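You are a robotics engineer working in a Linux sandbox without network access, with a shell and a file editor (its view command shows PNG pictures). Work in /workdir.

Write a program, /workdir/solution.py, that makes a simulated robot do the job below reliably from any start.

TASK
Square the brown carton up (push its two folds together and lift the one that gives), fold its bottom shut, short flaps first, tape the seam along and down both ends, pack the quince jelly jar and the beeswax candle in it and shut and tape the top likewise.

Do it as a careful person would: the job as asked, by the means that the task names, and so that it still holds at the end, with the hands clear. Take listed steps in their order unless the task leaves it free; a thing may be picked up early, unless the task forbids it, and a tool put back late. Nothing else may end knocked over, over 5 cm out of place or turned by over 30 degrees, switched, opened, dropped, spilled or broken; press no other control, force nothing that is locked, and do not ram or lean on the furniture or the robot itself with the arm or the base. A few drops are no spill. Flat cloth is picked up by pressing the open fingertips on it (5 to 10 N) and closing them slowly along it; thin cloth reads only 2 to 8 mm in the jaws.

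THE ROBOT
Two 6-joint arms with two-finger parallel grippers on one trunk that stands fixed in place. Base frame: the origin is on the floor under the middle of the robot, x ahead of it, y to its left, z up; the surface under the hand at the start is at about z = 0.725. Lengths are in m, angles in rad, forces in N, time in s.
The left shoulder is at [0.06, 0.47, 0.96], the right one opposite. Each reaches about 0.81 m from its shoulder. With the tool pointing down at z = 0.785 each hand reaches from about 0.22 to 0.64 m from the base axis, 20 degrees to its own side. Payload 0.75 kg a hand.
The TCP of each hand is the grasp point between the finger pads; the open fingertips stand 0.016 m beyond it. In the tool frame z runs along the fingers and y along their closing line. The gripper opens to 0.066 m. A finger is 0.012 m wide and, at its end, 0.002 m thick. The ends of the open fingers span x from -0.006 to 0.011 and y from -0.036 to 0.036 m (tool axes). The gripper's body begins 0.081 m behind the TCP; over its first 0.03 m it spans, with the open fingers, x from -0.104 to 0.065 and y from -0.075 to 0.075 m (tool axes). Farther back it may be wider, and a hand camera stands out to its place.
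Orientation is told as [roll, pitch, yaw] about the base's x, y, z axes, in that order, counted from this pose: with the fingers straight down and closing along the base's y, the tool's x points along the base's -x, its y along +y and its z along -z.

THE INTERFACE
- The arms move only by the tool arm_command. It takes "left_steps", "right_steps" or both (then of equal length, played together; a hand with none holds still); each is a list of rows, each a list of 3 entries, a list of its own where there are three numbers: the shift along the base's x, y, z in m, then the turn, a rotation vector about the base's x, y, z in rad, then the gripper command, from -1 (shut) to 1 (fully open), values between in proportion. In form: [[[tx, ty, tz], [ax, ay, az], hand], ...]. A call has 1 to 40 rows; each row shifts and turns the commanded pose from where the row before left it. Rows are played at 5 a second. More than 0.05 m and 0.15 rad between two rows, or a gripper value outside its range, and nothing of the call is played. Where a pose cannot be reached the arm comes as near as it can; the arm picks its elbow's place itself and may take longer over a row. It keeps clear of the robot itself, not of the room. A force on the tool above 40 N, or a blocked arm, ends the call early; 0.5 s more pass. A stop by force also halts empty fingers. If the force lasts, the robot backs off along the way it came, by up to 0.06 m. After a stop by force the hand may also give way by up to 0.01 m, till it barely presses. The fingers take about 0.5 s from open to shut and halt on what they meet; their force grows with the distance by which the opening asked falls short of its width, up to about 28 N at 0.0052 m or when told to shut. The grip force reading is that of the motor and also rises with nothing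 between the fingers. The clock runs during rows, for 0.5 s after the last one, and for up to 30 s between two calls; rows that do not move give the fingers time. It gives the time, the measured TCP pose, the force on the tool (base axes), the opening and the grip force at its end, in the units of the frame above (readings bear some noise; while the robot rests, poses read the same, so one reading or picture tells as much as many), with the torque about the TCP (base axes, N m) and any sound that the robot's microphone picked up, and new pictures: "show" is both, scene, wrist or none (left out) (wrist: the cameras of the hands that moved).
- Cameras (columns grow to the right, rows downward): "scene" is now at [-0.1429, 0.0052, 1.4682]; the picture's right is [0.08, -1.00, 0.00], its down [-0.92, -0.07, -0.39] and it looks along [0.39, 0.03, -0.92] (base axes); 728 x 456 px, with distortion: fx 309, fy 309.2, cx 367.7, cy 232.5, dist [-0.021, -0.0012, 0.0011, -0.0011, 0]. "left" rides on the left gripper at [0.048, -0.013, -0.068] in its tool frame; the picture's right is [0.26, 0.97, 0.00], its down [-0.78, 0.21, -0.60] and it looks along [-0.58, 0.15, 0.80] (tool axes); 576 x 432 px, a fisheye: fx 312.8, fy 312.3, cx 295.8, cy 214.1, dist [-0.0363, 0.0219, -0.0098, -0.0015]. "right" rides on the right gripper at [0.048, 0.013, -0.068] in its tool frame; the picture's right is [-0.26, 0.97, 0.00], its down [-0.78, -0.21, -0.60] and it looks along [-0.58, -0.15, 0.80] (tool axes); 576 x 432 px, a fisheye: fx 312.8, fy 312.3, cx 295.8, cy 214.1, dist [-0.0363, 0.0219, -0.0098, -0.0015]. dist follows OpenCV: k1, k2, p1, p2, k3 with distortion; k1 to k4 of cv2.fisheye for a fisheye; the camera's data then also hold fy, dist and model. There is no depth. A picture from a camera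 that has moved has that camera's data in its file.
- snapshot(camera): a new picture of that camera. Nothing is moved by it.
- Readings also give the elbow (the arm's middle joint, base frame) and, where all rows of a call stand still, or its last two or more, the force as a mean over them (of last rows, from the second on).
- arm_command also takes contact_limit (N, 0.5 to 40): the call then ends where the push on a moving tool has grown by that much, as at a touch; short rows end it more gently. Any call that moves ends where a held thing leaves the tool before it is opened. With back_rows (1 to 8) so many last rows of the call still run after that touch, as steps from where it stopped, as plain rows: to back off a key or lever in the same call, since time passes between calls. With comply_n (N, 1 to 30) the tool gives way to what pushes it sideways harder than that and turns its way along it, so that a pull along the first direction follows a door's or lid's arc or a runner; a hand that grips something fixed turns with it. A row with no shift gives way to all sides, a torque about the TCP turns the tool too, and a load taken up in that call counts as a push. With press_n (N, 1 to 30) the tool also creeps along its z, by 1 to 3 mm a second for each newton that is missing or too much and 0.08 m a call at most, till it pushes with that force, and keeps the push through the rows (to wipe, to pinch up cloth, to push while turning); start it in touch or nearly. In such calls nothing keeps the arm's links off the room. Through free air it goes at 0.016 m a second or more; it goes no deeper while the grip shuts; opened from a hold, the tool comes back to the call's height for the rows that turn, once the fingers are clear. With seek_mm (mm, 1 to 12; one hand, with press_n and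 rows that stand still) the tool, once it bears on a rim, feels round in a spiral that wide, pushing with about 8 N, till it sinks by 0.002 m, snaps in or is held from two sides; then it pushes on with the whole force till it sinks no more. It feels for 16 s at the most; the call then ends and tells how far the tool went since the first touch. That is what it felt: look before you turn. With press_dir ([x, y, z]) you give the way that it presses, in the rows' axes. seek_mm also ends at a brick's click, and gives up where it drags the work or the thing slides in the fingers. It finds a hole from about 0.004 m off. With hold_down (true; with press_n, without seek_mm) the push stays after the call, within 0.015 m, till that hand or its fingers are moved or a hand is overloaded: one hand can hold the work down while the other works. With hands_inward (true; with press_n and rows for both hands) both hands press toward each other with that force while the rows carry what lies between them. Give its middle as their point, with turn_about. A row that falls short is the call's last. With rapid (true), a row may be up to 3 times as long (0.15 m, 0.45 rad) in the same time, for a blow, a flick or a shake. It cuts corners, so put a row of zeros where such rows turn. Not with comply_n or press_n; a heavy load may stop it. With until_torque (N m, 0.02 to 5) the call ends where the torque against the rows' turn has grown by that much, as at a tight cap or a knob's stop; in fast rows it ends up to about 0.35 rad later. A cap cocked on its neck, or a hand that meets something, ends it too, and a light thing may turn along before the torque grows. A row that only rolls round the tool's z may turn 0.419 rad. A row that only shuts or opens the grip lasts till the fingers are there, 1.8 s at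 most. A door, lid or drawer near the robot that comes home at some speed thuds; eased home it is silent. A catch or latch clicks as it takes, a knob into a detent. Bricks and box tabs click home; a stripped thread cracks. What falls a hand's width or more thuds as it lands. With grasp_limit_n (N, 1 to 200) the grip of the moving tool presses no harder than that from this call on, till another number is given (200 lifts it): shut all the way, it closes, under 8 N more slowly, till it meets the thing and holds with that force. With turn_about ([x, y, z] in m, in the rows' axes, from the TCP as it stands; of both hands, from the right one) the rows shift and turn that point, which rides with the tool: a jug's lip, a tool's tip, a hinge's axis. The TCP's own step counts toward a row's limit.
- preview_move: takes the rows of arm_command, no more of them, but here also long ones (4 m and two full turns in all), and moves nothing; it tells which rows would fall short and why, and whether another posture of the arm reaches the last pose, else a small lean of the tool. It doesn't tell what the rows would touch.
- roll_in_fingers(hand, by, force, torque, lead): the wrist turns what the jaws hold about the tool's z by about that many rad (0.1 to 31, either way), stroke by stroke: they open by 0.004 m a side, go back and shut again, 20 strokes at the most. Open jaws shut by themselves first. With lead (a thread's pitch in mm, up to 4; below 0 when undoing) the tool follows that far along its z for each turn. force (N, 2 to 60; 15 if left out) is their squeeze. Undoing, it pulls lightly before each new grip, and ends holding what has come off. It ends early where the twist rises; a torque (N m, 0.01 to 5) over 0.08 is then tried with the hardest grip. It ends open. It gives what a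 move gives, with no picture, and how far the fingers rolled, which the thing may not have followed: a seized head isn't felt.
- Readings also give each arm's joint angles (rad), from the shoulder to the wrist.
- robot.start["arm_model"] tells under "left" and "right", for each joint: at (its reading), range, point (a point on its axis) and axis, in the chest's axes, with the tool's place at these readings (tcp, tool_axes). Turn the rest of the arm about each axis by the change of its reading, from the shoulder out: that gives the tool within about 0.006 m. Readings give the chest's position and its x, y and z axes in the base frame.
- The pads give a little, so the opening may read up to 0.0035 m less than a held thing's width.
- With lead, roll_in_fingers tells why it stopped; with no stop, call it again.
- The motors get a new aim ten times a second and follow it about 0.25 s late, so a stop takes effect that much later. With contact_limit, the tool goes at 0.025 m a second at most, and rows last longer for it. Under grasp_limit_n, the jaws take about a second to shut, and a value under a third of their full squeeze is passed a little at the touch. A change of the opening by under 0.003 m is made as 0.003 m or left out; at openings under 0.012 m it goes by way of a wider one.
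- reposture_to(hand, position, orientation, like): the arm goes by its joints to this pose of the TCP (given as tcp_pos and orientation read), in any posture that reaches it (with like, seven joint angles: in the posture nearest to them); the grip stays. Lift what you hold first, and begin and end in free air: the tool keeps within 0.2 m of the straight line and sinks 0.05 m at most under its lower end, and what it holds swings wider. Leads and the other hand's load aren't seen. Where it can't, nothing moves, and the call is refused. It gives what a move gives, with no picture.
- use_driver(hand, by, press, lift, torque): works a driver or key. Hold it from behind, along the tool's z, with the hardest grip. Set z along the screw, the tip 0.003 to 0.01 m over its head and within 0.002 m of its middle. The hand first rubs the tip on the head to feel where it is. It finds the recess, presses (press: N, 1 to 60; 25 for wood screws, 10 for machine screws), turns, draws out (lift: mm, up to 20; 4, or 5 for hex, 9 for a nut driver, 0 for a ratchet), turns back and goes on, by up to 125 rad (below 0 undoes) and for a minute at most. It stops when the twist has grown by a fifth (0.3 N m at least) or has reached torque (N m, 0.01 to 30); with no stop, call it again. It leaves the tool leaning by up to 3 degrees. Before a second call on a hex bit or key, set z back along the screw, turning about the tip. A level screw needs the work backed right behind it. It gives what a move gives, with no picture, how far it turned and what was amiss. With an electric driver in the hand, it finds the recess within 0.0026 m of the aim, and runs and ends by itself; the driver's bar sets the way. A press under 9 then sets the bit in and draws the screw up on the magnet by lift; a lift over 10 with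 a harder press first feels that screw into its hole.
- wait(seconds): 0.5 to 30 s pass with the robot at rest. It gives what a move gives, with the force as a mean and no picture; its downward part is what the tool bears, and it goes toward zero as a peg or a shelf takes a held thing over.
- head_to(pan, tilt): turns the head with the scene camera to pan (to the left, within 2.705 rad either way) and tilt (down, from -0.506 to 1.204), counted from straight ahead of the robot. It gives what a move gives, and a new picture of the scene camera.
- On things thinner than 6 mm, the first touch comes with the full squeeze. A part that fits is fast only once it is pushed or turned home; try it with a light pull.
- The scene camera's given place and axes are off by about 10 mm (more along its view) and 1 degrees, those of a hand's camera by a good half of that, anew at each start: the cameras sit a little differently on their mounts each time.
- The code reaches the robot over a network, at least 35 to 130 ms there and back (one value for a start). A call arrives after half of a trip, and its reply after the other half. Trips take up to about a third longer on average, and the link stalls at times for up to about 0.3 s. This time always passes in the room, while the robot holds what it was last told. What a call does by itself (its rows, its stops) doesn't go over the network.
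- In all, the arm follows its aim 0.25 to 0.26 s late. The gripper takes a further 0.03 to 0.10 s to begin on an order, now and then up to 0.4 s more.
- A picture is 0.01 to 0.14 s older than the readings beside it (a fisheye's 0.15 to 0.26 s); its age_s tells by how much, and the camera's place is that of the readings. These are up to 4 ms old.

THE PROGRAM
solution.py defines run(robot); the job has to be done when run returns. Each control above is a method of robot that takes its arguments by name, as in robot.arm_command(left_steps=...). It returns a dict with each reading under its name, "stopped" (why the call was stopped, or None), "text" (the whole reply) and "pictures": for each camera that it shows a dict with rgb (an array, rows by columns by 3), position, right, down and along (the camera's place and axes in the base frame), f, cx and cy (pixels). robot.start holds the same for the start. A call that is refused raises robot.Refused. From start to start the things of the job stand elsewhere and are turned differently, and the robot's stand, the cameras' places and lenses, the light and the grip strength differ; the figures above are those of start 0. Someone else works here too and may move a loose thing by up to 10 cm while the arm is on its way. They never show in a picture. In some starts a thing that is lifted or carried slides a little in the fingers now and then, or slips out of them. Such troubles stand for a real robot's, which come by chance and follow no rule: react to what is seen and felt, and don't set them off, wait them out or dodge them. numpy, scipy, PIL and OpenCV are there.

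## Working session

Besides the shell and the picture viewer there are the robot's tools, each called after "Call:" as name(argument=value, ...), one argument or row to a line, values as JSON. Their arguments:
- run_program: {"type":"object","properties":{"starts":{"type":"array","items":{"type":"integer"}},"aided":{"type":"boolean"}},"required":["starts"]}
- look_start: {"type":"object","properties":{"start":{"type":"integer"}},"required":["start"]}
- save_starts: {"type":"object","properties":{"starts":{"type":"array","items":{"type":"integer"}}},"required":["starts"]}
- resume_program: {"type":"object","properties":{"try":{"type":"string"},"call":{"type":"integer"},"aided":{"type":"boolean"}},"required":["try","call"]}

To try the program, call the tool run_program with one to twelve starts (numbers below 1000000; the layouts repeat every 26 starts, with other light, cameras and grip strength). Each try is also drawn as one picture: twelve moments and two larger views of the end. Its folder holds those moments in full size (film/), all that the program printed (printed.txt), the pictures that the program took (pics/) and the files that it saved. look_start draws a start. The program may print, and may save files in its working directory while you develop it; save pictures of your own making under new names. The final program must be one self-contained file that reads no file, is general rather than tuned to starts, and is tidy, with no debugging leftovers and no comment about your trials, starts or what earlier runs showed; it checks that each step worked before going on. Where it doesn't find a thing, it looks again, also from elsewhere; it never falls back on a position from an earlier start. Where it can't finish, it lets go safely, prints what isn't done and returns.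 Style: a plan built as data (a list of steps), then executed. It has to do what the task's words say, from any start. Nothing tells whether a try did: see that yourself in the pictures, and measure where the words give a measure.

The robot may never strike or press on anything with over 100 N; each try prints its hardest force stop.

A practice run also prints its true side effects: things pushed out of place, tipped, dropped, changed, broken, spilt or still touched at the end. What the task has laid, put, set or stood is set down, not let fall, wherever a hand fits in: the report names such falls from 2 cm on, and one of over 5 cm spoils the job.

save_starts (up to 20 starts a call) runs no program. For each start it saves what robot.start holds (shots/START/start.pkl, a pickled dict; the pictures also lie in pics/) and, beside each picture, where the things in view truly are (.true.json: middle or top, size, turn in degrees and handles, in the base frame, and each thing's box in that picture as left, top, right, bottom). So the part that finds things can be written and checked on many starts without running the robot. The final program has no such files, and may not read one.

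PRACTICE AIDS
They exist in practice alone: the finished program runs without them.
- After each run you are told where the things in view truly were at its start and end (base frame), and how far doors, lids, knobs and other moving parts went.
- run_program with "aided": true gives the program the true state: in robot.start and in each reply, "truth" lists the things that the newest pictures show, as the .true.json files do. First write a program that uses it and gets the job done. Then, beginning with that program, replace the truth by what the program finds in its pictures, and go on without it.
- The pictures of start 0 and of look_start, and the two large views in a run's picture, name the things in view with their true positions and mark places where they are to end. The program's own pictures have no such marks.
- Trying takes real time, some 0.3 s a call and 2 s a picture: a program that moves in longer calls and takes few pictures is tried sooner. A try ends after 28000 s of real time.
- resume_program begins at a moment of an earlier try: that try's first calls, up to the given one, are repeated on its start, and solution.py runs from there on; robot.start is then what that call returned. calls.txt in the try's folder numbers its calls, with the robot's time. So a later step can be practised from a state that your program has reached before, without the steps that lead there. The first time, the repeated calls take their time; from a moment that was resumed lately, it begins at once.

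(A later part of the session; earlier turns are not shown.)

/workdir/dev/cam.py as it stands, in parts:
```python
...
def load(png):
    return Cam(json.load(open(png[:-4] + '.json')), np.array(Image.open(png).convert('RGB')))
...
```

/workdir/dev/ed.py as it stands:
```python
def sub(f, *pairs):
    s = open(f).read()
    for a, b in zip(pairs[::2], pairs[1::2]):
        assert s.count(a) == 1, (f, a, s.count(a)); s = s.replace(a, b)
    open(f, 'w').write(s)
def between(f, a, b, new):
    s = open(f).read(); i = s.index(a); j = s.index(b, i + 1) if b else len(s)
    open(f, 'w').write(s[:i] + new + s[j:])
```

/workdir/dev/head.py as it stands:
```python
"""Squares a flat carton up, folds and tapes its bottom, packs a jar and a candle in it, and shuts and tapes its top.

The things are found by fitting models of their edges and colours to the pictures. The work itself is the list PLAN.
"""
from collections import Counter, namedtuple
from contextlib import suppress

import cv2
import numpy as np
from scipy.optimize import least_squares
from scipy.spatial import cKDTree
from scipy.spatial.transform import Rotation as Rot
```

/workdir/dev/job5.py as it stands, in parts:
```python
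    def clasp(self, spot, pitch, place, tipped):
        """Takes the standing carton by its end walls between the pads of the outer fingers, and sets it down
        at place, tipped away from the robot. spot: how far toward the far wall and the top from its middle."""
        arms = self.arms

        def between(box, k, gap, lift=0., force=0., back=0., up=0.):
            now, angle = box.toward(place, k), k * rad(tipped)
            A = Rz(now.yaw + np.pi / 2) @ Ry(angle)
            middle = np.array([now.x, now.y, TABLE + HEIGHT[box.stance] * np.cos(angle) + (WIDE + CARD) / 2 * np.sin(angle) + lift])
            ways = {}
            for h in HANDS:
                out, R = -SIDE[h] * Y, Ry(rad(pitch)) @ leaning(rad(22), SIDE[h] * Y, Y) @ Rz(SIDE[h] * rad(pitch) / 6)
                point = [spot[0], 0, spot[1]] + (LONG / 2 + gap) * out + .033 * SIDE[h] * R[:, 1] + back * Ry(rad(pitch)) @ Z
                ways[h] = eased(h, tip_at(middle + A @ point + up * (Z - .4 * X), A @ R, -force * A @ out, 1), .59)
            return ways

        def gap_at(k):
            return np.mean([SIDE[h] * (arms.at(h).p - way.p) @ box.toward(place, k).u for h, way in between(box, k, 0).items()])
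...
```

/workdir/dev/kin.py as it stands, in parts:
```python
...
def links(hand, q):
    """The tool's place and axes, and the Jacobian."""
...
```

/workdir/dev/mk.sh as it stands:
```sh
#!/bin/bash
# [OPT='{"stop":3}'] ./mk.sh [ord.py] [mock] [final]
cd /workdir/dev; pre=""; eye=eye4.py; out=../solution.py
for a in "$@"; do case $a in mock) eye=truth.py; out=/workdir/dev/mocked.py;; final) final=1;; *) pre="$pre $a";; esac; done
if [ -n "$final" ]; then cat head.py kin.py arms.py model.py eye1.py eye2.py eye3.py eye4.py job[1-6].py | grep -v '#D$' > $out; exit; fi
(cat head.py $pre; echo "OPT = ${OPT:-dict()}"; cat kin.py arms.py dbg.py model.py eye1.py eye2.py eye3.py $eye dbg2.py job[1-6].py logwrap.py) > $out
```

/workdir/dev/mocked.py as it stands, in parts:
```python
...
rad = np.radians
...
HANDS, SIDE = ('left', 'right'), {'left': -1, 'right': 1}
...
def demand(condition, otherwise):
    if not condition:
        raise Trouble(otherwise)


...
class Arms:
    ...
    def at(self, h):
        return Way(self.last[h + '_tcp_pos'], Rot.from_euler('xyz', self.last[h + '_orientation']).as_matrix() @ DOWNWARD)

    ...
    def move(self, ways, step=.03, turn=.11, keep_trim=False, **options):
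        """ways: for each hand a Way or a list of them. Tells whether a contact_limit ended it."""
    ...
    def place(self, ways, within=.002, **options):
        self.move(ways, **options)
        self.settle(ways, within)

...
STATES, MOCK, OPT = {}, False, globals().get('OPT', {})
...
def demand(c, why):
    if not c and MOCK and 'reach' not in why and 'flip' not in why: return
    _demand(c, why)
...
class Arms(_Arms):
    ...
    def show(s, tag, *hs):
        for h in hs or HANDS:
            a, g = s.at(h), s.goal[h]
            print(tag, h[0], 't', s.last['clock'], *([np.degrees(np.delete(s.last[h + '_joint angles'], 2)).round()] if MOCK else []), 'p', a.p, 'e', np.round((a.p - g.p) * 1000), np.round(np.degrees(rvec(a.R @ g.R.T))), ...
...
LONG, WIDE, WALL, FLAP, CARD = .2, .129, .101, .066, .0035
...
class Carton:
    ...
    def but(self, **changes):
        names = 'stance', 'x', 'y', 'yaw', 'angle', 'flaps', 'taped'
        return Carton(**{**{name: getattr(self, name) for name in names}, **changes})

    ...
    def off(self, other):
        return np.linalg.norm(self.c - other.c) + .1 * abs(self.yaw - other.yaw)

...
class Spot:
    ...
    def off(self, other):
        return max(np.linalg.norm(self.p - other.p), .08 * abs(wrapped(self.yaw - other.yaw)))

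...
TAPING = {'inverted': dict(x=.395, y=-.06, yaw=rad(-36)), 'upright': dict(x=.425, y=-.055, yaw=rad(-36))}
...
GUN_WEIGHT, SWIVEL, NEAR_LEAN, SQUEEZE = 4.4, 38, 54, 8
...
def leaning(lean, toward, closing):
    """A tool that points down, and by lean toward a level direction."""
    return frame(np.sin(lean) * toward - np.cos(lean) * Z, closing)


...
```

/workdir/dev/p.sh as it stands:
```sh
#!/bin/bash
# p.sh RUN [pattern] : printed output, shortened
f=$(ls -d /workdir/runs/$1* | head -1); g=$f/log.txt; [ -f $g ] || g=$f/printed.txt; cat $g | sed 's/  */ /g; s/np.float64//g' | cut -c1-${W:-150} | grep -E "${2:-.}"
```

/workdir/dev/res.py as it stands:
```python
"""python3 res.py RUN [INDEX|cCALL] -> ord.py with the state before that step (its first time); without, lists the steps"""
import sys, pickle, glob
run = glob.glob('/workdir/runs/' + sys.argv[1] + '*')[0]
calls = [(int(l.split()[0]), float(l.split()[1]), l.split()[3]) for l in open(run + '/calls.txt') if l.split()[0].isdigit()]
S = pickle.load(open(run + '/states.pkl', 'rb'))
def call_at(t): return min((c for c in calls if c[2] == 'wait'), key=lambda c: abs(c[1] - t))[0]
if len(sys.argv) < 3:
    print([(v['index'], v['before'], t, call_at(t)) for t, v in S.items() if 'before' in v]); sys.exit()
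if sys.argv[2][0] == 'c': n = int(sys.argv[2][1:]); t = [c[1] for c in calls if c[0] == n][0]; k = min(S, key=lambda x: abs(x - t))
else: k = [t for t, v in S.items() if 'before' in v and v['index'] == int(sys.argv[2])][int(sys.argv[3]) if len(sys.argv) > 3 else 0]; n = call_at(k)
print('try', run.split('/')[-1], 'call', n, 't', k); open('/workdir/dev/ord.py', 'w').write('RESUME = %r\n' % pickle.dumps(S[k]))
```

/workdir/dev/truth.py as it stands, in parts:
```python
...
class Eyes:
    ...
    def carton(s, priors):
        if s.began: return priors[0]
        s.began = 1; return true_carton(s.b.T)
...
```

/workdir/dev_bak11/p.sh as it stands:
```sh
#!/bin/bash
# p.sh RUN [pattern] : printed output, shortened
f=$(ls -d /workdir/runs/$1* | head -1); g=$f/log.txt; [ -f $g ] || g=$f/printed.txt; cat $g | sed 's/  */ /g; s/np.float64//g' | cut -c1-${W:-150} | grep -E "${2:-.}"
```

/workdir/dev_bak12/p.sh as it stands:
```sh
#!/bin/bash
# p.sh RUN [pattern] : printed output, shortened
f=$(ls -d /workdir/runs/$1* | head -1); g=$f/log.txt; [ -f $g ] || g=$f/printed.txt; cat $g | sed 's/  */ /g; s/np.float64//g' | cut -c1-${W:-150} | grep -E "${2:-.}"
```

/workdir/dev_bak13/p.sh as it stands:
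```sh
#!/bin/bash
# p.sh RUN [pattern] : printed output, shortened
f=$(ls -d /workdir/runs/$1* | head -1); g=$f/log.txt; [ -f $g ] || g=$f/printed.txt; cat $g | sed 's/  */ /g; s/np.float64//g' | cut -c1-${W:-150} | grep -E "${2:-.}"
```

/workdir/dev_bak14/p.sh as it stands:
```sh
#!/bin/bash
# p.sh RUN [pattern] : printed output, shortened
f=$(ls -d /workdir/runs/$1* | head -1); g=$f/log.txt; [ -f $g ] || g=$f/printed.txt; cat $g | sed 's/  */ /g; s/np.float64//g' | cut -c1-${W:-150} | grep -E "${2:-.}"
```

```bash
cd /workdir/dev; python3 - <<'EOF'
from ed import *
between('job5.py', "        arms.place(between(box, 0, .03, back=.035), .004)\n", "        self.perhaps, height = [place]", '''        gap = .028 + .03 * abs(np.sin(rad(pitch)))
        arms.place(between(box, 0, gap, back=.035), .004)
        arms.place(between(box, 0, gap), .003, step=.012)
        before = np.inf
        while before - gap > .002:
            arms.move(between(box, 0, gap - .005, 0, SQUEEZE), step=.005)
            before, gap = gap, gap_at(0)
            arms.show('clamped %.0f %.0f' % (before * 1e3, gap * 1e3))  #D
            if MOCK: gap = 0; break  #D
            demand(gap > -.024, 'the end walls were missed')
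''')
between('job5.py', "    def align(self):", "    def lay_down", '''    def shove(self, pitch, tolerances, **place):
        """Brings the standing carton to a place, unless it is near enough; with each try, less near will do."""
        for tolerance in tolerances:
            if self.carton.off(self.carton.but(**place)) > tolerance:
                self.clasp((0, WALL / 2 - .016), pitch, self.carton.but(**place), 0)

    def align(self):
        self.shove(0, (.03, .04), **TAPING[self.carton.stance])

    def straighten(self):
        self.shove(-15, (.015, .03, .04), x=.45, y=0., yaw=-np.pi / 2)

''')
EOF
sed -i 's/self.shove(/self.reposition(/; s/def shove(/def reposition(/' job5.py
python3 res.py 091_start21 14; OPT='{"stop":19,"setbacks":1,"pre":"show0=job.arms.show\ndef sh(tag,*h,a=job.arms,s=show0):\n s(tag,*h)\n if tag[:4] in (\"clam\",) and a.index==15: [a.snap(c,False) for c in (\"scene\",)]\njob.arms.show=sh"}' ./mk.sh ord.py
```

```text
try 091_start21 call 323 t 522.6
```

Call:
resume_program(
  try="091_start21",
  call=323,
  aided=true,
)

```text
start 21: the program crashed; ended at 751 s after 135 calls; force stops 0; side effects: none; picture: runs/092_start21/film.png
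truly, at the start (base frame, m): brown carton middle [0.367, 0.03, 0.727], turned -122.0 degrees; quince jelly jar middle [0.422, 0.282, 0.763], turned -94.0 degrees; brown carton inside top [0.33, 0.053, 0.793], turned -122.0 degrees; beeswax candle middle [0.332, 0.288, 0.76], turned -4.0 degrees; gift tray middle [0.377, 0.285, 0.732], turned -94.0 degrees; brown carton back wall middle [0.298, -0.08, 0.735], turned to 178.0 degrees (shut 90.0, open 0.0); brown carton back top flap middle [0.369, -0.125, 0.735], turned to 0.0 degrees (shut 90.0, open 0.0); brown carton left wall middle [0.386, 0.059, 0.733], turned to 2.0 degrees (shut 90.0, open 0.0); brown carton front top flap middle [0.438, -0.015, 0.727], turned to 0.0 degrees (shut 90.0, open 0.0); brown carton left top flap middle [0.454, 0.017, 0.733], turned to 0.0 degrees (shut 90.0, open 0.0); brown carton back bottom flap middle [0.227, -0.035, 0.735], turned to 0.0 degrees (shut 90.0, open 0.0); brown carton front bottom flap middle [0.297, 0.074, 0.727], turned to 0.0 degrees (shut 90.0, open 0.0); brown carton left bottom flap middle [0.319, 0.102, 0.733], turned to 0.0 degrees (shut 90.0, open 0.0); green tape gun middle [0.353, -0.284, 0.754], turned -17.0 degrees; carton leaflet middle [0.745, -0.01, 0.858], turned -101.0 degrees
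truly, at the end (base frame, m): brown carton middle [0.237, -0.072, 0.841], turned -52.0 degrees; quince jelly jar middle [0.418, 0.285, 0.763], turned -95.0 degrees; brown carton inside top [0.29, -0.031, 0.886], turned -52.0 degrees; beeswax candle middle [0.332, 0.288, 0.76], turned -4.0 degrees; brown carton right bottom flap middle [0.334, -0.087, 0.881], turned to 102.3 degrees (shut 90.0, open 0.0); brown carton right wall middle [0.354, -0.113, 0.841], turned to 88.2 degrees (shut 90.0, open 0.0); brown carton front bottom flap middle [0.263, -0.052, 0.892], turned to 90.9 degrees (shut 90.0, open 0.0); brown carton left bottom flap middle [0.247, 0.022, 0.881], turned to 102.2 degrees (shut 90.0, open 0.0); brown carton left wall middle [0.228, 0.048, 0.841], turned to 88.2 degrees (shut 90.0, open 0.0); brown carton right top flap middle [0.353, -0.113, 0.762], turned to -0.0 degrees (shut 90.0, open 0.0); brown carton front top flap middle [0.237, -0.072, 0.758], turned to 0.4 degrees (shut 90.0, open 0.0); brown carton back bottom flap middle [0.318, -0.013, 0.894], turned to 87.3 degrees (shut 90.0, open 0.0); brown carton left top flap middle [0.228, 0.048, 0.762], turned to 0.1 degrees (shut 90.0, open 0.0); green tape gun middle [0.359, -0.312, 0.754], turned -17.0 degrees; brown carton back wall middle [0.345, 0.007, 0.841], turned to 91.8 degrees (shut 90.0, open 0.0); brown carton back top flap middle [0.344, 0.007, 0.758], turned to 1.0 degrees (shut 90.0, open 0.0)
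truly, parts that move: brown carton back wall turns from 90 (shut) to 0 (open) degrees: 178 at the start, 48.6 to 178 on the way, 91.8 at the end; brown carton back top flap turns from 90 (shut) to 0 (open) degrees: 0 at the start, -7.7 to 11.8 on the way, 1 at the end; brown carton left wall turns from 90 (shut) to 0 (open) degrees: 2 at the start, 2 to 131.4 on the way, 88.2 at the end; brown carton front top flap turns from 90 (shut) to 0 (open) degrees: 0 at the start, -9.9 to 9 on the way, 0.4 at the end; brown carton left top flap turns from 90 (shut) to 0 (open) degrees: 0 at the start, 0 to 0.1 on the way, 0.1 at the end; brown carton back bottom flap turns from 90 (shut) to 0 (open) degrees: 0 at the start, 0 to 90.8 on the way, 87.3 at the end; brown carton front bottom flap turns from 90 (shut) to 0 (open) degrees: 0 at the start, 0 to 90.9 on the way, 90.9 at the end; brown carton left bottom flap turns from 90 (shut) to 0 (open) degrees: 0 at the start, 0 to 172 on the way, 102.2 at the end
Traceback (most recent call last):
  File "solution.py", line 1798, in run
    sys.stdout = out; _pk.dump(L.log, open('log.pkl', 'wb')); _pk.dump(STATES, open('states.pkl', 'wb'))
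                                                              ~~~~~~~~^^^^^^^^^^^^^^^^^^^^^^^^^^^^^^^^^^
_pickle.PicklingError: Can't pickle <function sh at 0x7f83535dde40>: import of module '<run_path>' failed
```

```bash
cd /workdir/dev; W=130 ./p.sh 092 | grep -v -E 'TRUE| r t ' | head -60; for r in 21 22 4 5; do echo $r $(W=150 ./p.sh 091_start$r 'crease' | awk '{printf "%s%s/%s/%.0f ", substr($2,1,1), $3, $4*1000, $5}'); done
```

```text
==== STEP 14 straighten t 523.8
 stayed? 4 mm q 1.23
clamped 36 25 l t 536.8 p [ 0.303 -0.005 0.906] e [8. 3. 5.] [0. 0. 0.] F [-4.6, 7.3, 1.0] op 0.066
clamped 25 25 l t 538.0 p [ 0.302 -0.009 0.905] e [-2. 5. 3.] [ 2. 1. -0.] F [-13.7, 17.4, 6.1] op 0.0661
carried 6 l t 541.7 p [0.343 0.027 0.94 ] e [ 4. -3. 6.] [-1. 0. -0.] F [2.0, -4.0, -1.7] op 0.066
carried 1 l t 543.9 p [0.383 0.053 0.94 ] e [ -7. -11. 6.] [-1. 1. -1.] F [1.9, -3.6, -0.3] op 0.066
carried -6 l t 546.1 p [0.426 0.068 0.94 ] e [-16. -20. 6.] [-1. 1. -3.] F [-2.3, 1.9, 0.1] op 0.066
set l t 548.0 p [0.425 0.064 0.907] e [-16. -18. 7.] [-1. 1. -3.] F [0.0, 0.7, 0.3] op 0.066
 seen carton inverted [ 0.343 -0.06 ] yaw -38 angle 88 [103. 89. 90.] q 1.87 err [-1. -2. 0. -0.]
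 stayed? 2 mm q 1.36
clamped 36 24 l t 570.1 p [0.266 0.002 0.905] e [11. 3. 3.] [-0. -0. 1.] F [-2.6, 6.1, 1.3] op 0.066
clamped 24 23 l t 571.3 p [ 0.264 -0.003 0.904] e [1. 5. 2.] [ 1. 0. -0.] F [-11.7, 17.4, 7.3] op 0.0661
carried 5 l t 575.0 p [0.317 0.031 0.938] e [ 6. -3. 4.] [-1. 0. -0.] F [1.8, -3.2, -0.3] op 0.066
carried 1 l t 577.2 p [0.37 0.055 0.936] e [ -6. -11. 3.] [-1. 1. -2.] F [1.9, -2.0, 0.3] op 0.066
carried -8 l t 579.6 p [0.426 0.067 0.937] e [-16. -20. 3.] [-1. 1. -3.] F [-2.7, 1.6, 0.2] op 0.066
set l t 581.4 p [0.427 0.062 0.902] e [-15. -19. 3.] [-1. 2. -2.] F [0.5, 0.0, 1.1] op 0.066
 seen carton inverted [ 0.331 -0.072] yaw -41 angle 90 [103. 86. 88.] q 1.79 err [-1. -1. 1. 1.]
 stayed? 2 mm q 1.18
clamped 36 25 l t 603.3 p [ 0.256 -0.005 0.905] e [10. 3. 4.] [-0. -0. 1.] F [-4.4, 7.3, 2.4] op 0.066
clamped 25 24 l t 604.5 p [ 0.254 -0.01 0.905] e [0. 6. 3.] [ 1. 0. -0.] F [-11.2, 20.7, 8.2] op 0.0661
carried 7 l t 608.2 p [0.31 0.025 0.937] e [ 4. -3. 3.] [-0. 0. -0.] F [1.7, -3.7, -0.2] op 0.066
carried 2 l t 610.4 p [0.366 0.052 0.937] e [ -7. -11. 3.] [-1. 1. -2.] F [0.7, -2.0, -0.9] op 0.066
carried -8 l t 613.0 p [0.425 0.067 0.936] e [-16. -21. 3.] [-1. 2. -3.] F [-2.1, 1.5, -0.2] op 0.066
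set l t 614.8 p [0.427 0.063 0.903] e [-15. -19. 4.] [-1. 1. -3.] F [0.5, -0.4, 1.8] op 0.066
 seen carton inverted [ 0.295 -0.051] yaw -52 angle 88 [103. 87. 88.] q 1.81 err [-0. -1. -0. 0.]
==== STEP 15 lay_down t 624.6
 stayed? 1 mm q 1.85
Setback (lay it on its side): the right wrist would have to flip
 at t 631.2 lay_down:1653 clasp:1617 place:252 move:221 next_posture:142 demand:309 demand:96
 seen carton inverted [ 0.295 -0.051] yaw -52 angle 88 [104. 88. 89.] q 1.81 err [-0. -1. -1. 0.]
==== STEP 14 straighten t 642.9
 stayed? 5 mm q 1.48
clamped 36 30 l t 655.7 p [0.23 0.026 0.908] e [ 8. -2. 6.] [-1. -0. 0.] F [0.5, 3.1, 0.4] op 0.066
clamped 30 25 l t 656.7 p [0.231 0.024 0.907] e [5. 0. 5.] [-0. -0. 0.] F [-4.6, 10.4, 1.6] op 0.066
clamped 25 24 l t 657.7 p [0.231 0.023 0.906] e [2. 4. 4.] [ 1. 0. -0.] F [-9.3, 17.7, 8.5] op 0.0661
carried 8 l t 661.6 p [0.29 0.043 0.94 ] e [-0. -8. 6.] [-1. -0. -1.] F [0.6, -2.1, -0.5] op 0.066
carried 1 l t 664.0 p [0.359 0.058 0.94 ] e [ -8. -14. 6.] [-2. 1. -1.] F [-2.1, 1.5, -0.4] op 0.066
carried -8 l t 666.2 p [0.425 0.066 0.936] e [-17. -22. 2.] [-1. 2. -2.] F [-2.2, 2.7, -1.0] op 0.066
set l t 668.0 p [0.426 0.061 0.903] e [-16. -21. 4.] [-1. 1. -2.] F [0.8, 0.1, 1.0] op 0.066
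 seen carton inverted [ 0.294 -0.045] yaw -52 angle 89 [103. 86. 88.] q 1.81 err [-0. -2. -1. 1.]
 stayed? 7 mm q 1.40
clamped 36 25 l t 689.5 p [0.229 0.032 0.907] e [ 7. -2. 6.] [-1. -0. 0.] F [-0.7, 3.0, 0.0] op 0.066
clamped 25 24 l t 690.8 p [0.23 0.031 0.905] e [2. 6. 3.] [1. 0. 0.] F [-10.2, 21.5, 10.3] op 0.0661
carried 8 l t 694.4 p [0.291 0.047 0.939] e [ 0. -7. 5.] [-2. 0. -0.] F [2.1, -2.6, 0.2] op 0.066
carried 2 l t 697.0 p [0.359 0.061 0.939] e [ -7. -13. 5.] [-2. 1. -2.] F [-1.1, 2.2, -0.7] op 0.066
carried -7 l t 699.3 p [0.424 0.066 0.936] e [-17. -21. 3.] [-1. 1. -2.] F [-1.9, 1.8, -0.5] op 0.066
set l t 701.1 p [0.426 0.062 0.903] e [-16. -20. 3.] [-2. 1. -3.] F [0.3, 0.2, 0.8] op 0.066
 seen carton inverted [ 0.291 -0.04 ] yaw -52 angle 89 [102. 85. 87.] q 1.80 err [ 0. -1. -1. 0.]
 stayed? 3 mm q 1.42
clamped 36 25 l t 722.8 p [0.226 0.036 0.909] e [ 7. -2. 7.] [-1. -0. 0.] F [-1.6, 2.9, -0.1] op 0.066
clamped 25 24 l t 724.0 p [0.227 0.035 0.906] e [1. 4. 4.] [ 1. -0. 0.] F [-8.0, 18.0, 7.3] op 0.0661
carried 9 l t 727.6 p [0.288 0.051 0.94 ] e [-1. -7. 6.] [-2. 0. -0.] F [0.5, -2.4, -0.9] op 0.066
carried 2 l t 730.1 p [0.357 0.063 0.94 ] e [ -8. -13. 6.] [-2. 1. -2.] F [-0.8, 2.7, 0.5] op 0.066
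carried -8 l t 732.3 p [0.424 0.066 0.936] e [-18. -22. 2.] [-1. 2. -3.] F [-1.9, 2.9, 0.0] op 0.066
set l t 734.1 p [0.425 0.062 0.903] e [-16. -20. 3.] [-2. 1. -2.] F [0.3, 0.5, 2.2] op 0.066
 seen carton inverted [ 0.29 -0.034] yaw -52 angle 89 [102. 85. 87.] q 1.83 err [-0. -2. -1. 1.]
==== STEP 15 lay_down t 744.0
 stayed? 0 mm q 1.86
Setback (lay it on its side): the right wrist would have to flip
 at t 750.6 lay_down:1653 clasp:1617 place:252 move:221 next_posture:142 demand:309 demand:96
21 lt/177100/0 rt/177100/0 r12/44/5 r26/42/6 r41/40/6 r59/39/6 r77/41/6 l4/45/5 l8/47/6 l11/38/8 l16/35/10 l25/34/11 l37/33/12 l50/32/11 l62/30/11
22 lt/193100/0 rt/193100/0 r13/43/5 r28/41/6 r44/39/6 r64/39/6 l3/47/5 l5/46/6 l17/46/8 l26/44/8 l35/43/9 l45/41/9 l57/40/9 l69/38/9 lt/796200/0 rt/796200/0 r12/43/5 r25/40/6 r40/39/6 r57/38/6 r77/38/6 l5/46/5 l7/44/6 l14/42/8 l27/41/9 l41/40/9 l52/39/8 l67/37/8
4 lt/191000/0 rt/191000/0 r13/45/5 r25/42/6 r41/42/6 r57/41/6 r74/41/6 l11/43/5 l14/40/6 l15/35/8 l17/31/10 l26/30/13 l38/30/13 l52/30/13 l72/30/12 lt/687900/0 rt/687900/0 r15/43/5 r29/39/6 r46/38/6 r66/38/6 l7/49/5 l9/49/6 l21/50/8 l30/49/8 l38/48/9 l48/47/9 l57/47/9 l67/46/10
5 lt/147200/0 rt/147200/0 r13/45/5 r24/44/6 r37/43/6 r51/42/6 r67/41/6 l9/43/5 l12/41/6 l21/42/8 l35/42/8 l46/41/8 l62/41/8 lt/649100/0 rt/649100/0 r14/44/5 r29/42/6 r45/42/6 r63/42/6 l8/53/5 l11/48/6 l20/45/8 l28/44/8 l41/44/9 l50/44/9 l61/43/9
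```

```bash
cd /workdir/dev; W=130 ./p.sh 092 | grep -v -E 'TRUE' | sed -n 3,10p; python3 tc.py 092 530 548 | cut -c1-130; ls ../runs/092_start21/film; cat geo.py | cut -c1-220 | head -24
```

```text
clamped 36 25 l t 536.8 p [ 0.303 -0.005 0.906] e [8. 3. 5.] [0. 0. 0.] F [-4.6, 7.3, 1.0] op 0.066
clamped 36 25 r t 536.8 p [ 0.46 -0.132 0.91 ] e [-3. 6. 8.] [ 0. -1. 0.] F [5.1, -5.9, 14.9] op 0.0655
clamped 25 25 l t 538.0 p [ 0.302 -0.009 0.905] e [-2. 5. 3.] [ 2. 1. -0.] F [-13.7, 17.4, 6.1] op 0.0661
clamped 25 25 r t 538.0 p [ 0.458 -0.135 0.91 ] e [ 3. -2. 8.] [ 0. -1. 0.] F [8.8, -8.7, 15.5] op 0.0648
carried 6 l t 541.7 p [0.343 0.027 0.94 ] e [ 4. -3. 6.] [-1. 0. -0.] F [2.0, -4.0, -1.7] op 0.066
carried 6 r t 541.7 p [ 0.431 -0.109 0.919] e [-25. 22. -14.] [-1. 2. 4.] F [4.2, 2.9, -0.8] op 0.066
carried 1 l t 543.9 p [0.383 0.053 0.94 ] e [ -7. -11. 6.] [-1. 1. -1.] F [1.9, -3.6, -0.3] op 0.066
carried 1 r t 543.9 p [ 0.425 -0.094 0.921] e [-23. 21. -13.] [-1. 1. 3.] F [2.8, 2.0, 0.6] op 0.066
530.1 box 383 -65 -38  88 t90 [103   ?  91  88] L -103 -12  36 F -3  1 -0 R  108 -17  28 F  1  1  1  
530.9 box 383 -65 -38  88 t90 [103   ?  91  88] L -101 -13  22 F  4 -2 -0 R  108 -17  27 F  1 -0  2  
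531.8 box 383 -65 -38  88 t90 [103   ?  91  88] L -102 -13  29 F  4 -3  0 R  108 -17  27 F  0  1  2  
533.0 box 385 -63 -38  88 t90 [103   ?  91  88] L -106  -7   3 F -1 -1  1 R  109 -11   3 F -0 -4 12  
533.8 box 387 -60 -38  88 t90 [103   ?  91  88] L -104  -9  -6 F -1  1  0 R  109 -11   3 F  2 -4 18  
534.6 box 388 -59 -38  88 t90 [103   ?  91  88] L -104 -10  -6 F -2  0  0 R  110 -11   3 F -0 -5 21  
535.4 box 388 -59 -38  88 t90 [103   ?  91  88] L -104 -10  -6 F -2  0 -0 R  109 -10   3 F  2 -2 27  
536.8 box 376 -51 -37  88 t90 [103   ?  91  88] L  -80  -3   0 F -8  3  1 R  109 -11   4 F  8 -2 15  
538.0 box 375 -54 -37  88 t90 [103   ?  91  88] L  -80  -4  -1 F-21  6  6 R  109 -11   4 F 12 -2 16  
539.5 box 376 -58 -36  88 t90 [103   ?  91  88] L  -74   7  18 F  0 -1 -1 R   72  -7  10 F -1 -2 -0  
541.7 box 373 -57 -37  88 t90 [103   ?  91  88] L  -68  51  33 F  4 -2 -2 R   73  -2  13 F  2  5 -1  
543.9 box 360 -44 -37  88 t90 [103   ?  91  88] L  -33  90  33 F  4 -2 -0 R   79   5  14 F  1  3  1  
546.1 box 349 -29 -36  88 t90 [103   ?  91  88] L   10 121  34 F -3  0  0 R   81  17  18 F  0 -3  0  
548.0 box 357 -18 -36  88 t90 [103   ?  91  87] L   13 103   0 F -0  1  0 R   84  18  16 F  0 -3 24  
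00_0s.png
01_39s.png
02_85s.png
03_132s.png
04_210s.png
05_297s.png
06_461s.png
07_588s.png
08_632s.png
09_675s.png
10_741s.png
11_751s.png
"""Point models of hands, arms and the gun, for designing poses."""
from kin_old import *
def boxpts(lo, hi, n=(3, 3, 3)):
    return np.array(np.meshgrid(*[np.linspace(a, b, k) for a, b, k in zip(lo, hi, n)])).reshape(3, -1).T
def hand_pts(op=0.):
    P = []
    for d in np.linspace(0, .09, 10):
        for s in (-1, 1):
            for x in (-.006 - d * .2, .006 + d * .2):
                P += [[x, s * op / 2, .016 - d], [x, s * min(op / 2 + .002 + d * .5, .075), .016 - d]]
    P = [np.array(P), boxpts([-.033, -.075, -.104], [.025, .075, -.079], (3, 9, 2)), boxpts([.035, -.025, -.094], [.065, .03, -.07], (2, 3, 2)),
         boxpts([-.125, -.045, -.149], [-.045, .045, -.104], (5, 5, 3))]
    a = np.linspace(0, 2 * np.pi, 10, endpoint=False)
    P += [np.c_[.036 * np.cos(a), .036 * np.sin(a), z + 0 * a] for z in np.linspace(-.11, -.23, 7)]
    return np.vstack(P)
def arm_pts(h, q, op=0.):
    p, F, pts, _ = fk(h, q, True); el, wr = pts[2], pts[4]
    d = unit(wr - el); u = unit(np.cross(d, Z + .01)); v = np.cross(d, u); a = np.linspace(0, 2 * np.pi, 8, endpoint=False)
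    fore = np.vstack([el + (wr - el) * k + .036 * (np.outer(np.cos(a), u) + np.outer(np.sin(a), v)) for k in np.linspace(0, 1, 12)])
    return np.vstack([p + hand_pts(op) @ F.T, fore])
def gun_pts():
    a = np.linspace(0, 2 * np.pi, 20, endpoint=False); P = []
    for z in (-.029, 0, .025):
        P += [np.c_[.012 * np.cos(a[::2]), .012 * np.sin(a[::2]), z + 0 * a[::2]], np.c_[-.11 + .055 * np.cos(a), .058 + .055 * np.sin(a), z + 0 * a], [[-.014, .026, z]]]
```

```bash
cd /workdir/dev; python3 - <<'EOF'
from ed import *
sub('job5.py', """        arms = self.arms

        def between(""", """        arms, lean, higher = self.arms, rad(22 if tipped else 30), dict.fromkeys(HANDS, 0.)

        def between(""", "leaning(rad(22), SIDE[h] * Y, Y)", "leaning(lean, SIDE[h] * Y, Y)",
"point = [spot[0], 0, spot[1]] +", "point = [spot[0], 0, spot[1] + higher[h]] +",
"""        arms.place(between(box, 0, gap), .003, step=.012)
""", """        arms.move(between(box, 0, gap), step=.012)
        for h in HANDS:
            held_up = arms.at(h).p[2] - arms.goal[h].p[2]
            if held_up > .002 and arms.last[h + '_ft_force'][2] > 7:
                higher[h] = held_up + .004
        arms.show('lowered'); print(higher)  #D
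        arms.place(between(box, 0, gap), .003)
""", "self.clasp((0, WALL / 2 - .016), pitch", "self.clasp((0, WALL / 2 - .018), pitch",
"""        self.reposition(-15, (.015, .03, .04), x=.45, y=0., yaw=-np.pi / 2)
""", """        place = dict(x=.45, y=0., yaw=-np.pi / 2)
        self.reposition(-15, (.015, .03), **place)
        demand(self.carton.stance == 'lying' or self.carton.off(self.carton.but(**place)) < .05, 'the carton was not set straight')
""")
EOF
./mk.sh mock; NEAR=.008 python3 mock.py ../shots/7 | grep -E '##|!!|Setback|Done|Not' | grep -E 'clasp|!!|Setback|Done'| cut -c1-150 | head -20; cat sweep.py | cut -c1-250;  python3 res.py 091_start21 14; OPT='{"stop":19,"setbacks":1}' ./mk.sh ord.py
```

```text
Done.
"""python3 sweep.py START STOP stance flaps RANGE YAWRANGE: mock over carton offsets"""
import sys, io, runpy, itertools, contextlib, re, os
import numpy as np
os.environ['NEAR'] = '.012'
from mock import Mock
a, b, stance, flaps, r, ry = sys.argv[1:7]; r, ry = float(r), float(ry)
src = open('mocked.py').read()
for dx, dy, dyaw in [(0, 0, 0)] + [(r * np.cos(t), r * np.sin(t), y) for t in np.arange(6) * np.pi / 3 for y in (-ry, ry)]:
    pre = f"T = TAPING['{stance}']; job.carton = Carton('{stance}', T['x'] + {dx}, T['y'] + {dy}, T['yaw'] + rad({dyaw}), rad({87 if stance == 'inverted' else 93}), {flaps}); job.eyes.began = 1; job.rest()"
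    G = {}; exec(compile(re.sub(r'(?m)^OPT = .*$', 'OPT = ' + repr(dict(start=int(a), stop=int(b), pre=pre, stiff=len(sys.argv) > 7)), src, count=1), 'mocked.py', 'exec'), G)
    out = io.StringIO(); Mock.W = {}
    with contextlib.redirect_stdout(out): G['run'](Mock('../shots/7'))
    worst = {}; bad = []
    for l in out.getvalue().split('\n'):
        if '## near' in l:
            for k, v in eval(l[l.index('{'):]).items():
                if not k.endswith(('-box', 'gun-table')) and v < worst.get(k, (9,))[0] and 'swivel' not in l: worst[k] = v, l.split()[2].split(':')[0]
        elif l.startswith(('Setback', '!!!')): bad.append(l[:110])
    print('%4.0f %4.0f %3.0f' % (dx * 1e3, dy * 1e3, dyaw), ' '.join('%s %.0f %s' % (k, v * 1e3, w) for k, (v, w) in worst.items()), *bad[:1], *bad[1:][-1:])
try 091_start21 call 323 t 522.6
```

Call:
resume_program(
  try="091_start21",
  call=323,
  aided=true,
)

```text
start 21: the program ran to its end; ended at 723 s after 122 calls; force stops 1, the hardest at 44 N; side effects: none; picture: runs/093_start21/film.png
truly, at the start (base frame, m): brown carton middle [0.367, 0.03, 0.727], turned -122.0 degrees; quince jelly jar middle [0.422, 0.282, 0.763], turned -94.0 degrees; brown carton inside top [0.33, 0.053, 0.793], turned -122.0 degrees; beeswax candle middle [0.332, 0.288, 0.76], turned -4.0 degrees; gift tray middle [0.377, 0.285, 0.732], turned -94.0 degrees; brown carton back wall middle [0.298, -0.08, 0.735], turned to 178.0 degrees (shut 90.0, open 0.0); brown carton back top flap middle [0.369, -0.125, 0.735], turned to 0.0 degrees (shut 90.0, open 0.0); brown carton left wall middle [0.386, 0.059, 0.733], turned to 2.0 degrees (shut 90.0, open 0.0); brown carton front top flap middle [0.438, -0.015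, 0.727], turned to 0.0 degrees (shut 90.0, open 0.0); brown carton left top flap middle [0.454, 0.017, 0.733], turned to 0.0 degrees (shut 90.0, open 0.0); brown carton back bottom flap middle [0.227, -0.035, 0.735], turned to 0.0 degrees (shut 90.0, open 0.0); brown carton front bottom flap middle [0.297, 0.074, 0.727], turned to 0.0 degrees (shut 90.0, open 0.0); brown carton left bottom flap middle [0.319, 0.102, 0.733], turned to 0.0 degrees (shut 90.0, open 0.0); green tape gun middle [0.353, -0.284, 0.754], turned -17.0 degrees; carton leaflet middle [0.745, -0.01, 0.858], turned -101.0 degrees
truly, at the end (base frame, m): brown carton middle [0.39, -0.005, 0.777], turned -91.0 degrees; quince jelly jar middle [0.361, -0.007, 0.763], turned -90.0 degrees; brown carton inside top [0.321, -0.004, 0.736], turned -91.0 degrees; beeswax candle middle [0.298, -0.001, 0.761], turned 2.0 degrees; green tape gun middle [0.359, -0.312, 0.754], turned -17.0 degrees; gift tray middle [0.377, 0.285, 0.732], turned -94.0 degrees; brown carton right top flap middle [0.326, -0.105, 0.86], turned to 4.7 degrees (shut 90.0, open 0.0); brown carton left top flap middle [0.328, 0.095, 0.86], turned to 1.5 degrees (shut 90.0, open 0.0); brown carton right wall middle [0.322, -0.108, 0.78], turned to 88.4 degrees (shut 90.0, open 0.0); brown carton left wall middle [0.324, 0.096, 0.78], turned to 88.4 degrees (shut 90.0, open 0.0); brown carton right bottom flap middle [0.32, -0.075, 0.74], turned to 100.5 degrees (shut 90.0, open 0.0); brown carton left bottom flap middle [0.323, 0.063, 0.74], turned to 100.5 degrees (shut 90.0, open 0.0); brown carton front top flap middle [0.394, -0.005, 0.861], turned to -0.3 degrees (shut 90.0, open 0.0); brown carton back top flap middle [0.26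, -0.007, 0.867], turned to -0.9 degrees (shut 90.0, open 0.0)
truly, parts that move: brown carton back wall turns from 90 (shut) to 0 (open) degrees: 178 at the start, 91.6 to 178 on the way, 91.6 at the end; brown carton back top flap turns from 90 (shut) to 0 (open) degrees: 0 at the start, -0.9 to 5.5 on the way, -0.9 at the end; brown carton left wall turns from 90 (shut) to 0 (open) degrees: 2 at the start, 2 to 88.4 on the way, 88.4 at the end; brown carton front top flap turns from 90 (shut) to 0 (open) degrees: 0 at the start, -4.5 to 14.2 on the way, -0.3 at the end; brown carton left top flap turns from 90 (shut) to 0 (open) degrees: 0 at the start, -4 to 9.2 on the way, 1.5 at the end; brown carton back bottom flap turns from 90 (shut) to 0 (open) degrees: 0 at the start, 0 to 87.5 on the way, 87.4 at the end; brown carton front bottom flap turns from 90 (shut) to 0 (open) degrees: 0 at the start, 0 to 90.7 on the way, 90.6 at the end; brown carton left bottom flap turns from 90 (shut) to 0 (open) degrees: 0 at the start, 0 to 102.9 on the way, 100.5 at the end
Setback (lay it on its side): stopped in row 6 (right hand): the force on the tool passed its limit at 44 N (the readings are from after the stop); the commande
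```

```bash
cd /workdir/dev; W=130 ./p.sh 093 | grep -v -E 'TRUE' | sed -E 's/ t [0-9.]+ p \[[^]]*\]//' | head -70
```

```text
==== STEP 14 straighten t 523.8
 stayed? 4 mm q 1.42
lowered l e [-0. 1. 4.] [1. 0. 0.] F [-0.1, -1.2, 1.7] op 0.066
lowered r e [-1. -3. 3.] [-0. 0. -0.] F [-2.8, -3.0, 5.8] op 0.066
{'left': 0.0, 'right': 0.0}
clamped 36 21 l e [7. 2. 4.] [0. 0. 1.] F [-5.6, 7.4, 1.4] op 0.066
clamped 36 21 r e [-10. 13. 4.] [0. 0. 1.] F [5.7, -0.5, 7.2] op 0.0658
clamped 21 8 l e [2. 2. 3.] [1. 0. 0.] F [-7.0, 9.4, 1.8] op 0.066
clamped 21 8 r e [-8. 12. 4.] [0. 0. 1.] F [6.8, -2.4, 7.9] op 0.066
clamped 8 7 l e [-5. 1. 3.] [ 1. 0. -1.] F [-12.4, 16.2, 5.3] op 0.066
clamped 8 7 r e [ 3. -0. 4.] [-0. -1. 0.] F [9.5, -5.7, 8.0] op 0.066
carried 6 l e [ 1. -2. -0.] [0. 0. 0.] F [-3.2, 2.8, -0.1] op 0.066
carried 6 r e [ -1. 0. -11.] [-2. 1. -0.] F [7.8, -4.1, -1.3] op 0.066
carried 5 l e [-1. -2. 0.] [ 0. 1. -0.] F [0.1, 4.7, -0.4] op 0.066
carried 5 r e [ -2. -1. -12.] [-2. 1. 0.] F [3.6, -6.0, -1.0] op 0.066
carried 4 l e [-3. -3. 1.] [ 1. 1. -0.] F [-2.5, 9.6, 0.4] op 0.066
carried 4 r e [ 0. -2. -12.] [-2. 1. -0.] F [3.2, -5.9, -1.8] op 0.066
set l e [ 3. -1. 7.] [-0. 0. -1.] F [1.7, 7.7, 6.5] op 0.066
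set r e [ 7. -4. 4.] [-1. 1. -2.] F [0.1, -11.9, 10.0] op 0.066
 seen carton inverted [ 0.459 -0.015] yaw -88 angle 89 [106. 89. 90.] q 2.10 err [ 1. -1. 0. 1.]
==== STEP 15 lay_down t 560.0
 stayed? 1 mm q 2.07
lowered l e [-1. 0. 1.] [ 0. 1. -0.] F [-0.8, 1.2, 1.2] op 0.066
lowered r e [-2. -2. -3.] [-2. 0. -0.] F [-1.0, -1.0, 1.7] op 0.066
{'left': 0.0, 'right': 0.0}
clamped 55 35 l e [-11. -15. 6.] [ 0. 0. -3.] F [-1.2, 2.6, 2.2] op 0.066
clamped 55 35 r e [-11. 15. 2.] [-1. -0. 3.] F [-1.3, -1.3, 0.4] op 0.066
clamped 35 32 l e [1. 0. 5.] [ 0. 0. -0.] F [-3.8, 13.2, 5.6] op 0.066
clamped 35 32 r e [ 3. -5. 2.] [-0. -0. -1.] F [-1.1, -12.5, 1.9] op 0.066
clamped 32 32 l e [3. 2. 4.] [0. 0. 0.] F [-3.6, 15.7, 7.2] op 0.066
clamped 32 32 r e [ 5. -7. 2.] [-0. -0. -1.] F [-1.0, -14.0, 3.1] op 0.066
carried 15 l e [-13. -17. 4.] [-0. 0. -3.] F [-0.2, -0.6, -0.9] op 0.066
carried 15 r e [-12. 17. 3.] [ 0. -0. 2.] F [-0.1, -0.1, -1.7] op 0.066
carried 8 l e [-14. -17. 3.] [-1. 1. -2.] F [-2.1, 1.8, 1.0] op 0.066
carried 8 r e [-14. 17. 1.] [ 0. -0. 2.] F [-2.2, -2.0, 0.3] op 0.066
carried -1 l e [-16. -20. 1.] [-0. 1. -2.] F [-4.0, 3.1, 0.2] op 0.066
carried -1 r e [-17. 21. 6.] [0. 0. 1.] F [-4.4, -4.6, 6.5] op 0.066
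 STOP stopped in row 6 (right hand): the force on the tool passed its limit at 44 N (the readings are from after the
Setback (lay it on its side): stopped in row 6 (right hand): the force on the tool passed its limit at 44 N (the readings are from
 at t 587.8 lay_down:1661 clasp:1639 move:232 demand:309 demand:96
 seen carton lying [ 0.461 -0.023] yaw -89 angle 91 [-0. 0. 0.] q 1.93 err [-2. -1. 1. -0.]
==== STEP 14 straighten t 597.2
==== STEP 15 lay_down t 598.4
==== STEP 16 stand t 599.5
 stayed? 6 mm q 1.12
pinch l e [13. 13. -0.] [-0. -0. 3.] F [-0.8, 9.9, 2.3] op 0.0053
pinch r e [ 11. -16. 1.] [-1. -1. -2.] F [-1.2, -8.3, 6.5] op 0.0037
turned l e [-2. -3. 1.] [-0. -0. -0.] F [4.6, -15.1, -0.2] op 0.0054
turned r e [-5. 4. -3.] [0. 0. 0.] F [-1.1, 13.8, -1.8] op 0.0041
 STOP stopped in row 8 (left hand): the force on the tool changed by as much as was asked; the commanded pose now li
 STOP stopped in row 2 (left hand): the force on the tool changed by as much as was asked; the commanded pose now li
 STOP stopped in row 3 (left hand): the force on the tool changed by as much as was asked; the commanded pose now li
down l e [0. 0. 0.] [0. 0. 0.] F [3.0, -2.7, 2.9] op 0.0031
down r e [0. 0. 0.] [0. 0. 0.] F [0.2, 2.2, 0.3] op 0.0026
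 seen carton upright [ 0.32 -0.005] yaw -91 angle 91 [ 6. -10. 5.] q 2.04 err [ 3. -1. -0. -1.]
==== STEP 17 pack t 639.1
 seen quince jelly jar [0.418 0.284 0.73 ] q 3.76 err [-0. -1.] tilt 0
 under hand q 4.07 [-5. -7. 0.]
grip l e [-0. 1. -1.] [ 0. -0. 0.] F [-0.6, 0.2, -0.3] op 0.0491
 seen carton upright [ 0.32 -0.005] yaw -91 angle 91 [ 5. -9. 5.] q 2.06 err [ 3. -1. -0. -0.]
above l e [ 0. -0. -1.] [-0. -0. 0.] F [3.4, -6.7, 0.0] op 0.0491
 STOP stopped in row 11 (left hand): the force on the tool changed by as much as was asked; the commanded pose now l
down l e [0. 0. 0.] [0. 0. 0.] F [1.1, -2.5, -0.6] op 0.0491
 under hand q 2.74 [-14. -13. -5.]
==== STEP 18 pack t 676.0
 seen beeswax candle [0.332 0.29 0.73 ] q 3.90 err [-0. 2.] tilt 0
 under hand q 4.17 [-5. -9. 0.]
grip l e [-2. 0. 1.] [0. 0. 0.] F [0.9, -0.6, 0.9] op 0.0457
 seen carton upright [ 0.32 -0.004] yaw -92 angle 92 [ 2. 5. -3.] q 2.25 err [-2. 0. -1. 0.]
above l e [-0. -1. -2.] [ 0. 0. -0.] F [2.9, -5.7, -1.0] op 0.0457
```

```bash
cd /workdir/dev; cat > t44.py <<'EOF'
import sys, pickle, glob, re
exec(''.join(open(f).read() for f in ('head.py','kin.py','model.py')))
np.set_printoptions(precision=1, suppress=True, linewidth=200)
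run = '/workdir/runs/091_start22'
L = pickle.load(open(run + '/log.pkl', 'rb')); R_ = {round(r['clock'], 1): r for n, kw, r in L if 'left_tcp_pos' in r}
seen = set()
for l in open(run + '/log.txt'):
    m = re.match(r'([a-z]+)[-0-9 ]* ([lr]) t ([0-9.]+) p', l)
    if not m or m[1] not in ('ready', 'pinch', 'two', 'clamped', 'carried', 'grip', 'hold', 'creased') or float(m[3]) > 700: continue
    h = {'l': 'left', 'r': 'right'}[m[2]]; q = np.delete(R_[float(m[3])][h + '_joint angles'], 2); J = links(h, q)[2][:3] * 17.45
    if h == sys.argv[1]: print('%-8s' % m[1], m[3], np.degrees(q).round(), *[J[:, j] for j in range(5)])
EOF
python3 t44.py left | tr -s ' '; python3 -c "
import json;d=json.load(open('../shots/21/pics/000_left.true.json'));print(str(d)[:900])"
```

```text
ready 77.7 [ 30. 36. 112. 62. 35. -32.] [-5.2 -5.6 0. ] [-3.3 1.9 -7.4] [-6.4 3.7 -3.5] [ 0.8 -1.5 0.9] [-3.1 -1.1 1. ]
pinch 146.8 [ 67. 36. 116. -86. 46. 143.] [-5.8 -5.2 0. ] [-1.3 3. -7.4] [-2.7 6.3 -3.4] [-1. 2. -1.2] [1.7 2.2 2.1]
creased 193.1 [51. 23. 95. 6. 57. 47.] [-6.4 -4.8 0. ] [-1. 1.2 -8. ] [-3.7 4.6 -5. ] [-2.2 -1.9 0.2] [-2.3 2.6 -0.3]
carried 197.7 [ 62. 36. 72. -5. 66. 118.] [-8.1 -4.5 0. ] [-0.7 1.3 -9.3] [-2.4 4.5 -5.3] [-2.9 -1.4 -0.3] [-1.5 3.1 -0.3]
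two 239.9 [40. 52. 47. 48. 76. -4.] [-8.7 -6.3 0. ] [ -0.6 0.5 -10.4] [-2.4 2.1 -5.7] [-1.2 -2. 2.5] [-3. 1.7 -0. ]
hold 273.1 [ 64. 31. 77. -16. 53. -145.] [-8.5 -4.9 0. ] [-0.4 0.8 -9.8] [-2.1 4.4 -6.1] [-2.5 -0.9 -0.7] [-0.9 3.2 -1.1]
hold 331.1 [ 65. 31. 77. -17. 51. -143.] [-8.6 -4.9 0. ] [-0.4 0.8 -9.8] [-2.1 4.4 -6.2] [-2.5 -0.9 -0.7] [-0.8 3.2 -1.1]
clamped 562.1 [ 71. 34. 74. -28. 63. 132.] [-8.3 -4.5 0. ] [-0.4 1. -9.4] [-1.6 4.5 -5.5] [-2.8 -0.5 -1.4] [-0.4 3.4 -0.3]
clamped 564.8 [ 70. 36. 71. -27. 65. 130.] [-8.5 -4.5 0. ] [-0.4 1. -9.5] [-1.6 4.4 -5.6] [-2.8 -0.5 -1.4] [-0.5 3.4 -0.3]
carried 568.4 [ 63. 26. 82. -21. 54. 106.] [-7.9 -5.1 0. ] [-0.2 0.5 -9.3] [-2.1 4.3 -6.1] [-2.5 -0.9 -1. ] [-0.8 3.3 -0.9]
carried 570.6 [54. 23. 88. -8. 45. 72.] [-7.3 -5.8 0. ] [-0.3 0.5 -9.3] [-3. 4. -6.4] [-2. -1.3 -0.3] [-1.6 2.8 -1.4]
carried 572.9 [43. 24. 85. 11. 47. 32.] [-6.8 -6.6 0. ] [-0.4 0.4 -9.5] [-3.5 3.3 -6.4] [-1.6 -1.9 0.4] [-2.6 1.9 -1.4]
clamped 596.5 [ 63. 31. 123. -130. 45. 159.] [-6.6 -5.5 0. ] [-1. 2. -8.4] [-2.8 5.5 -4.8] [ 0.6 2.3 -0.8] [1.8 0.6 2.9]
carried 601.0 [ 56. 13. 112. -38. 19. 68.] [-6.7 -5.5 0. ] [-0.5 0.7 -8.6] [-3.2 4.7 -6.4] [-1. -0.2 -0.6] [ 0.3 3.2 -1.5]
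carried 604.0 [44. 23. 88. 18. 53. 23.] [-6.8 -5.9 0. ] [-0.4 0.4 -9. ] [-3.6 3.5 -6. ] [-1.6 -2.1 0.8] [-2.8 1.8 -0.9]
carried 607.0 [35. 49. 52. 34. 89. 26.] [-6.9 -6.5 0. ] [-1. 0.7 -9.3] [-3.2 2.2 -4.7] [-1.4 -2.6 1.9] [-2.8 1.9 0.6]
pinch 631.6 [ 68. 38. 110. -81. 47. 138.] [-6.3 -5.2 0. ] [-1.2 2.9 -7.8] [-2.5 6.2 -3.7] [-1.2 1.8 -1.3] [1.6 2.4 1.9]
grip 670.0 [ 24. 23. 115. -6. 35. 27.] [-2.7 -6.4 0. ] [-2.7 1.2 -7. ] [-6.7 3. -4. ] [-1. -1.8 -0.1] [-3. 1.7 -0.4]
{'time_s': 0.0, 'things': [{'name': 'brown carton', 'centre': [0.367, 0.03, 0.727], 'size': [0.2, 0.101, 0.004], 'yaw': -122.0, 'tilt': 0, 'foot_top_z': [0.725, 0.728], 'box': [11, -47, 167, 141]}, {'name': 'quince jelly jar', 'centre': [0.422, 0.282, 0.763], 'size': [0.05, 0.05, 0.066], 'yaw': -94.0, 'tilt': 0, 'foot_top_z': [0.73, 0.796], 'box': [235, 80, 292, 152]}, {'name': 'brown carton inside', 'top': [0.33, 0.053, 0.793], 'size': [0.188, 0.118], 'yaw': -122.0}, {'name': 'beeswax candle', 'centre': [0.332, 0.288, 0.76], 'size': [0.046, 0.046, 0.061], 'yaw': -4.0, 'tilt': 0, 'foot_top_z': [0.73, 0.791], 'box': [262, -1, 323, 53]}, {'name': 'gift tray', 'centre': [0.377, 0.285, 0.732], 'size': [0.17, 0.2, 0.014], 'yaw': -94.0, 'tilt': 0, 'foot_top_z': [0.725, 0.739], 'box': [175, -46, 402, 167]}, {'name': 'brown carton back wall', 'centre': [0.298, -0.08, 0.735], 'moves': 'turns', 'a
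```

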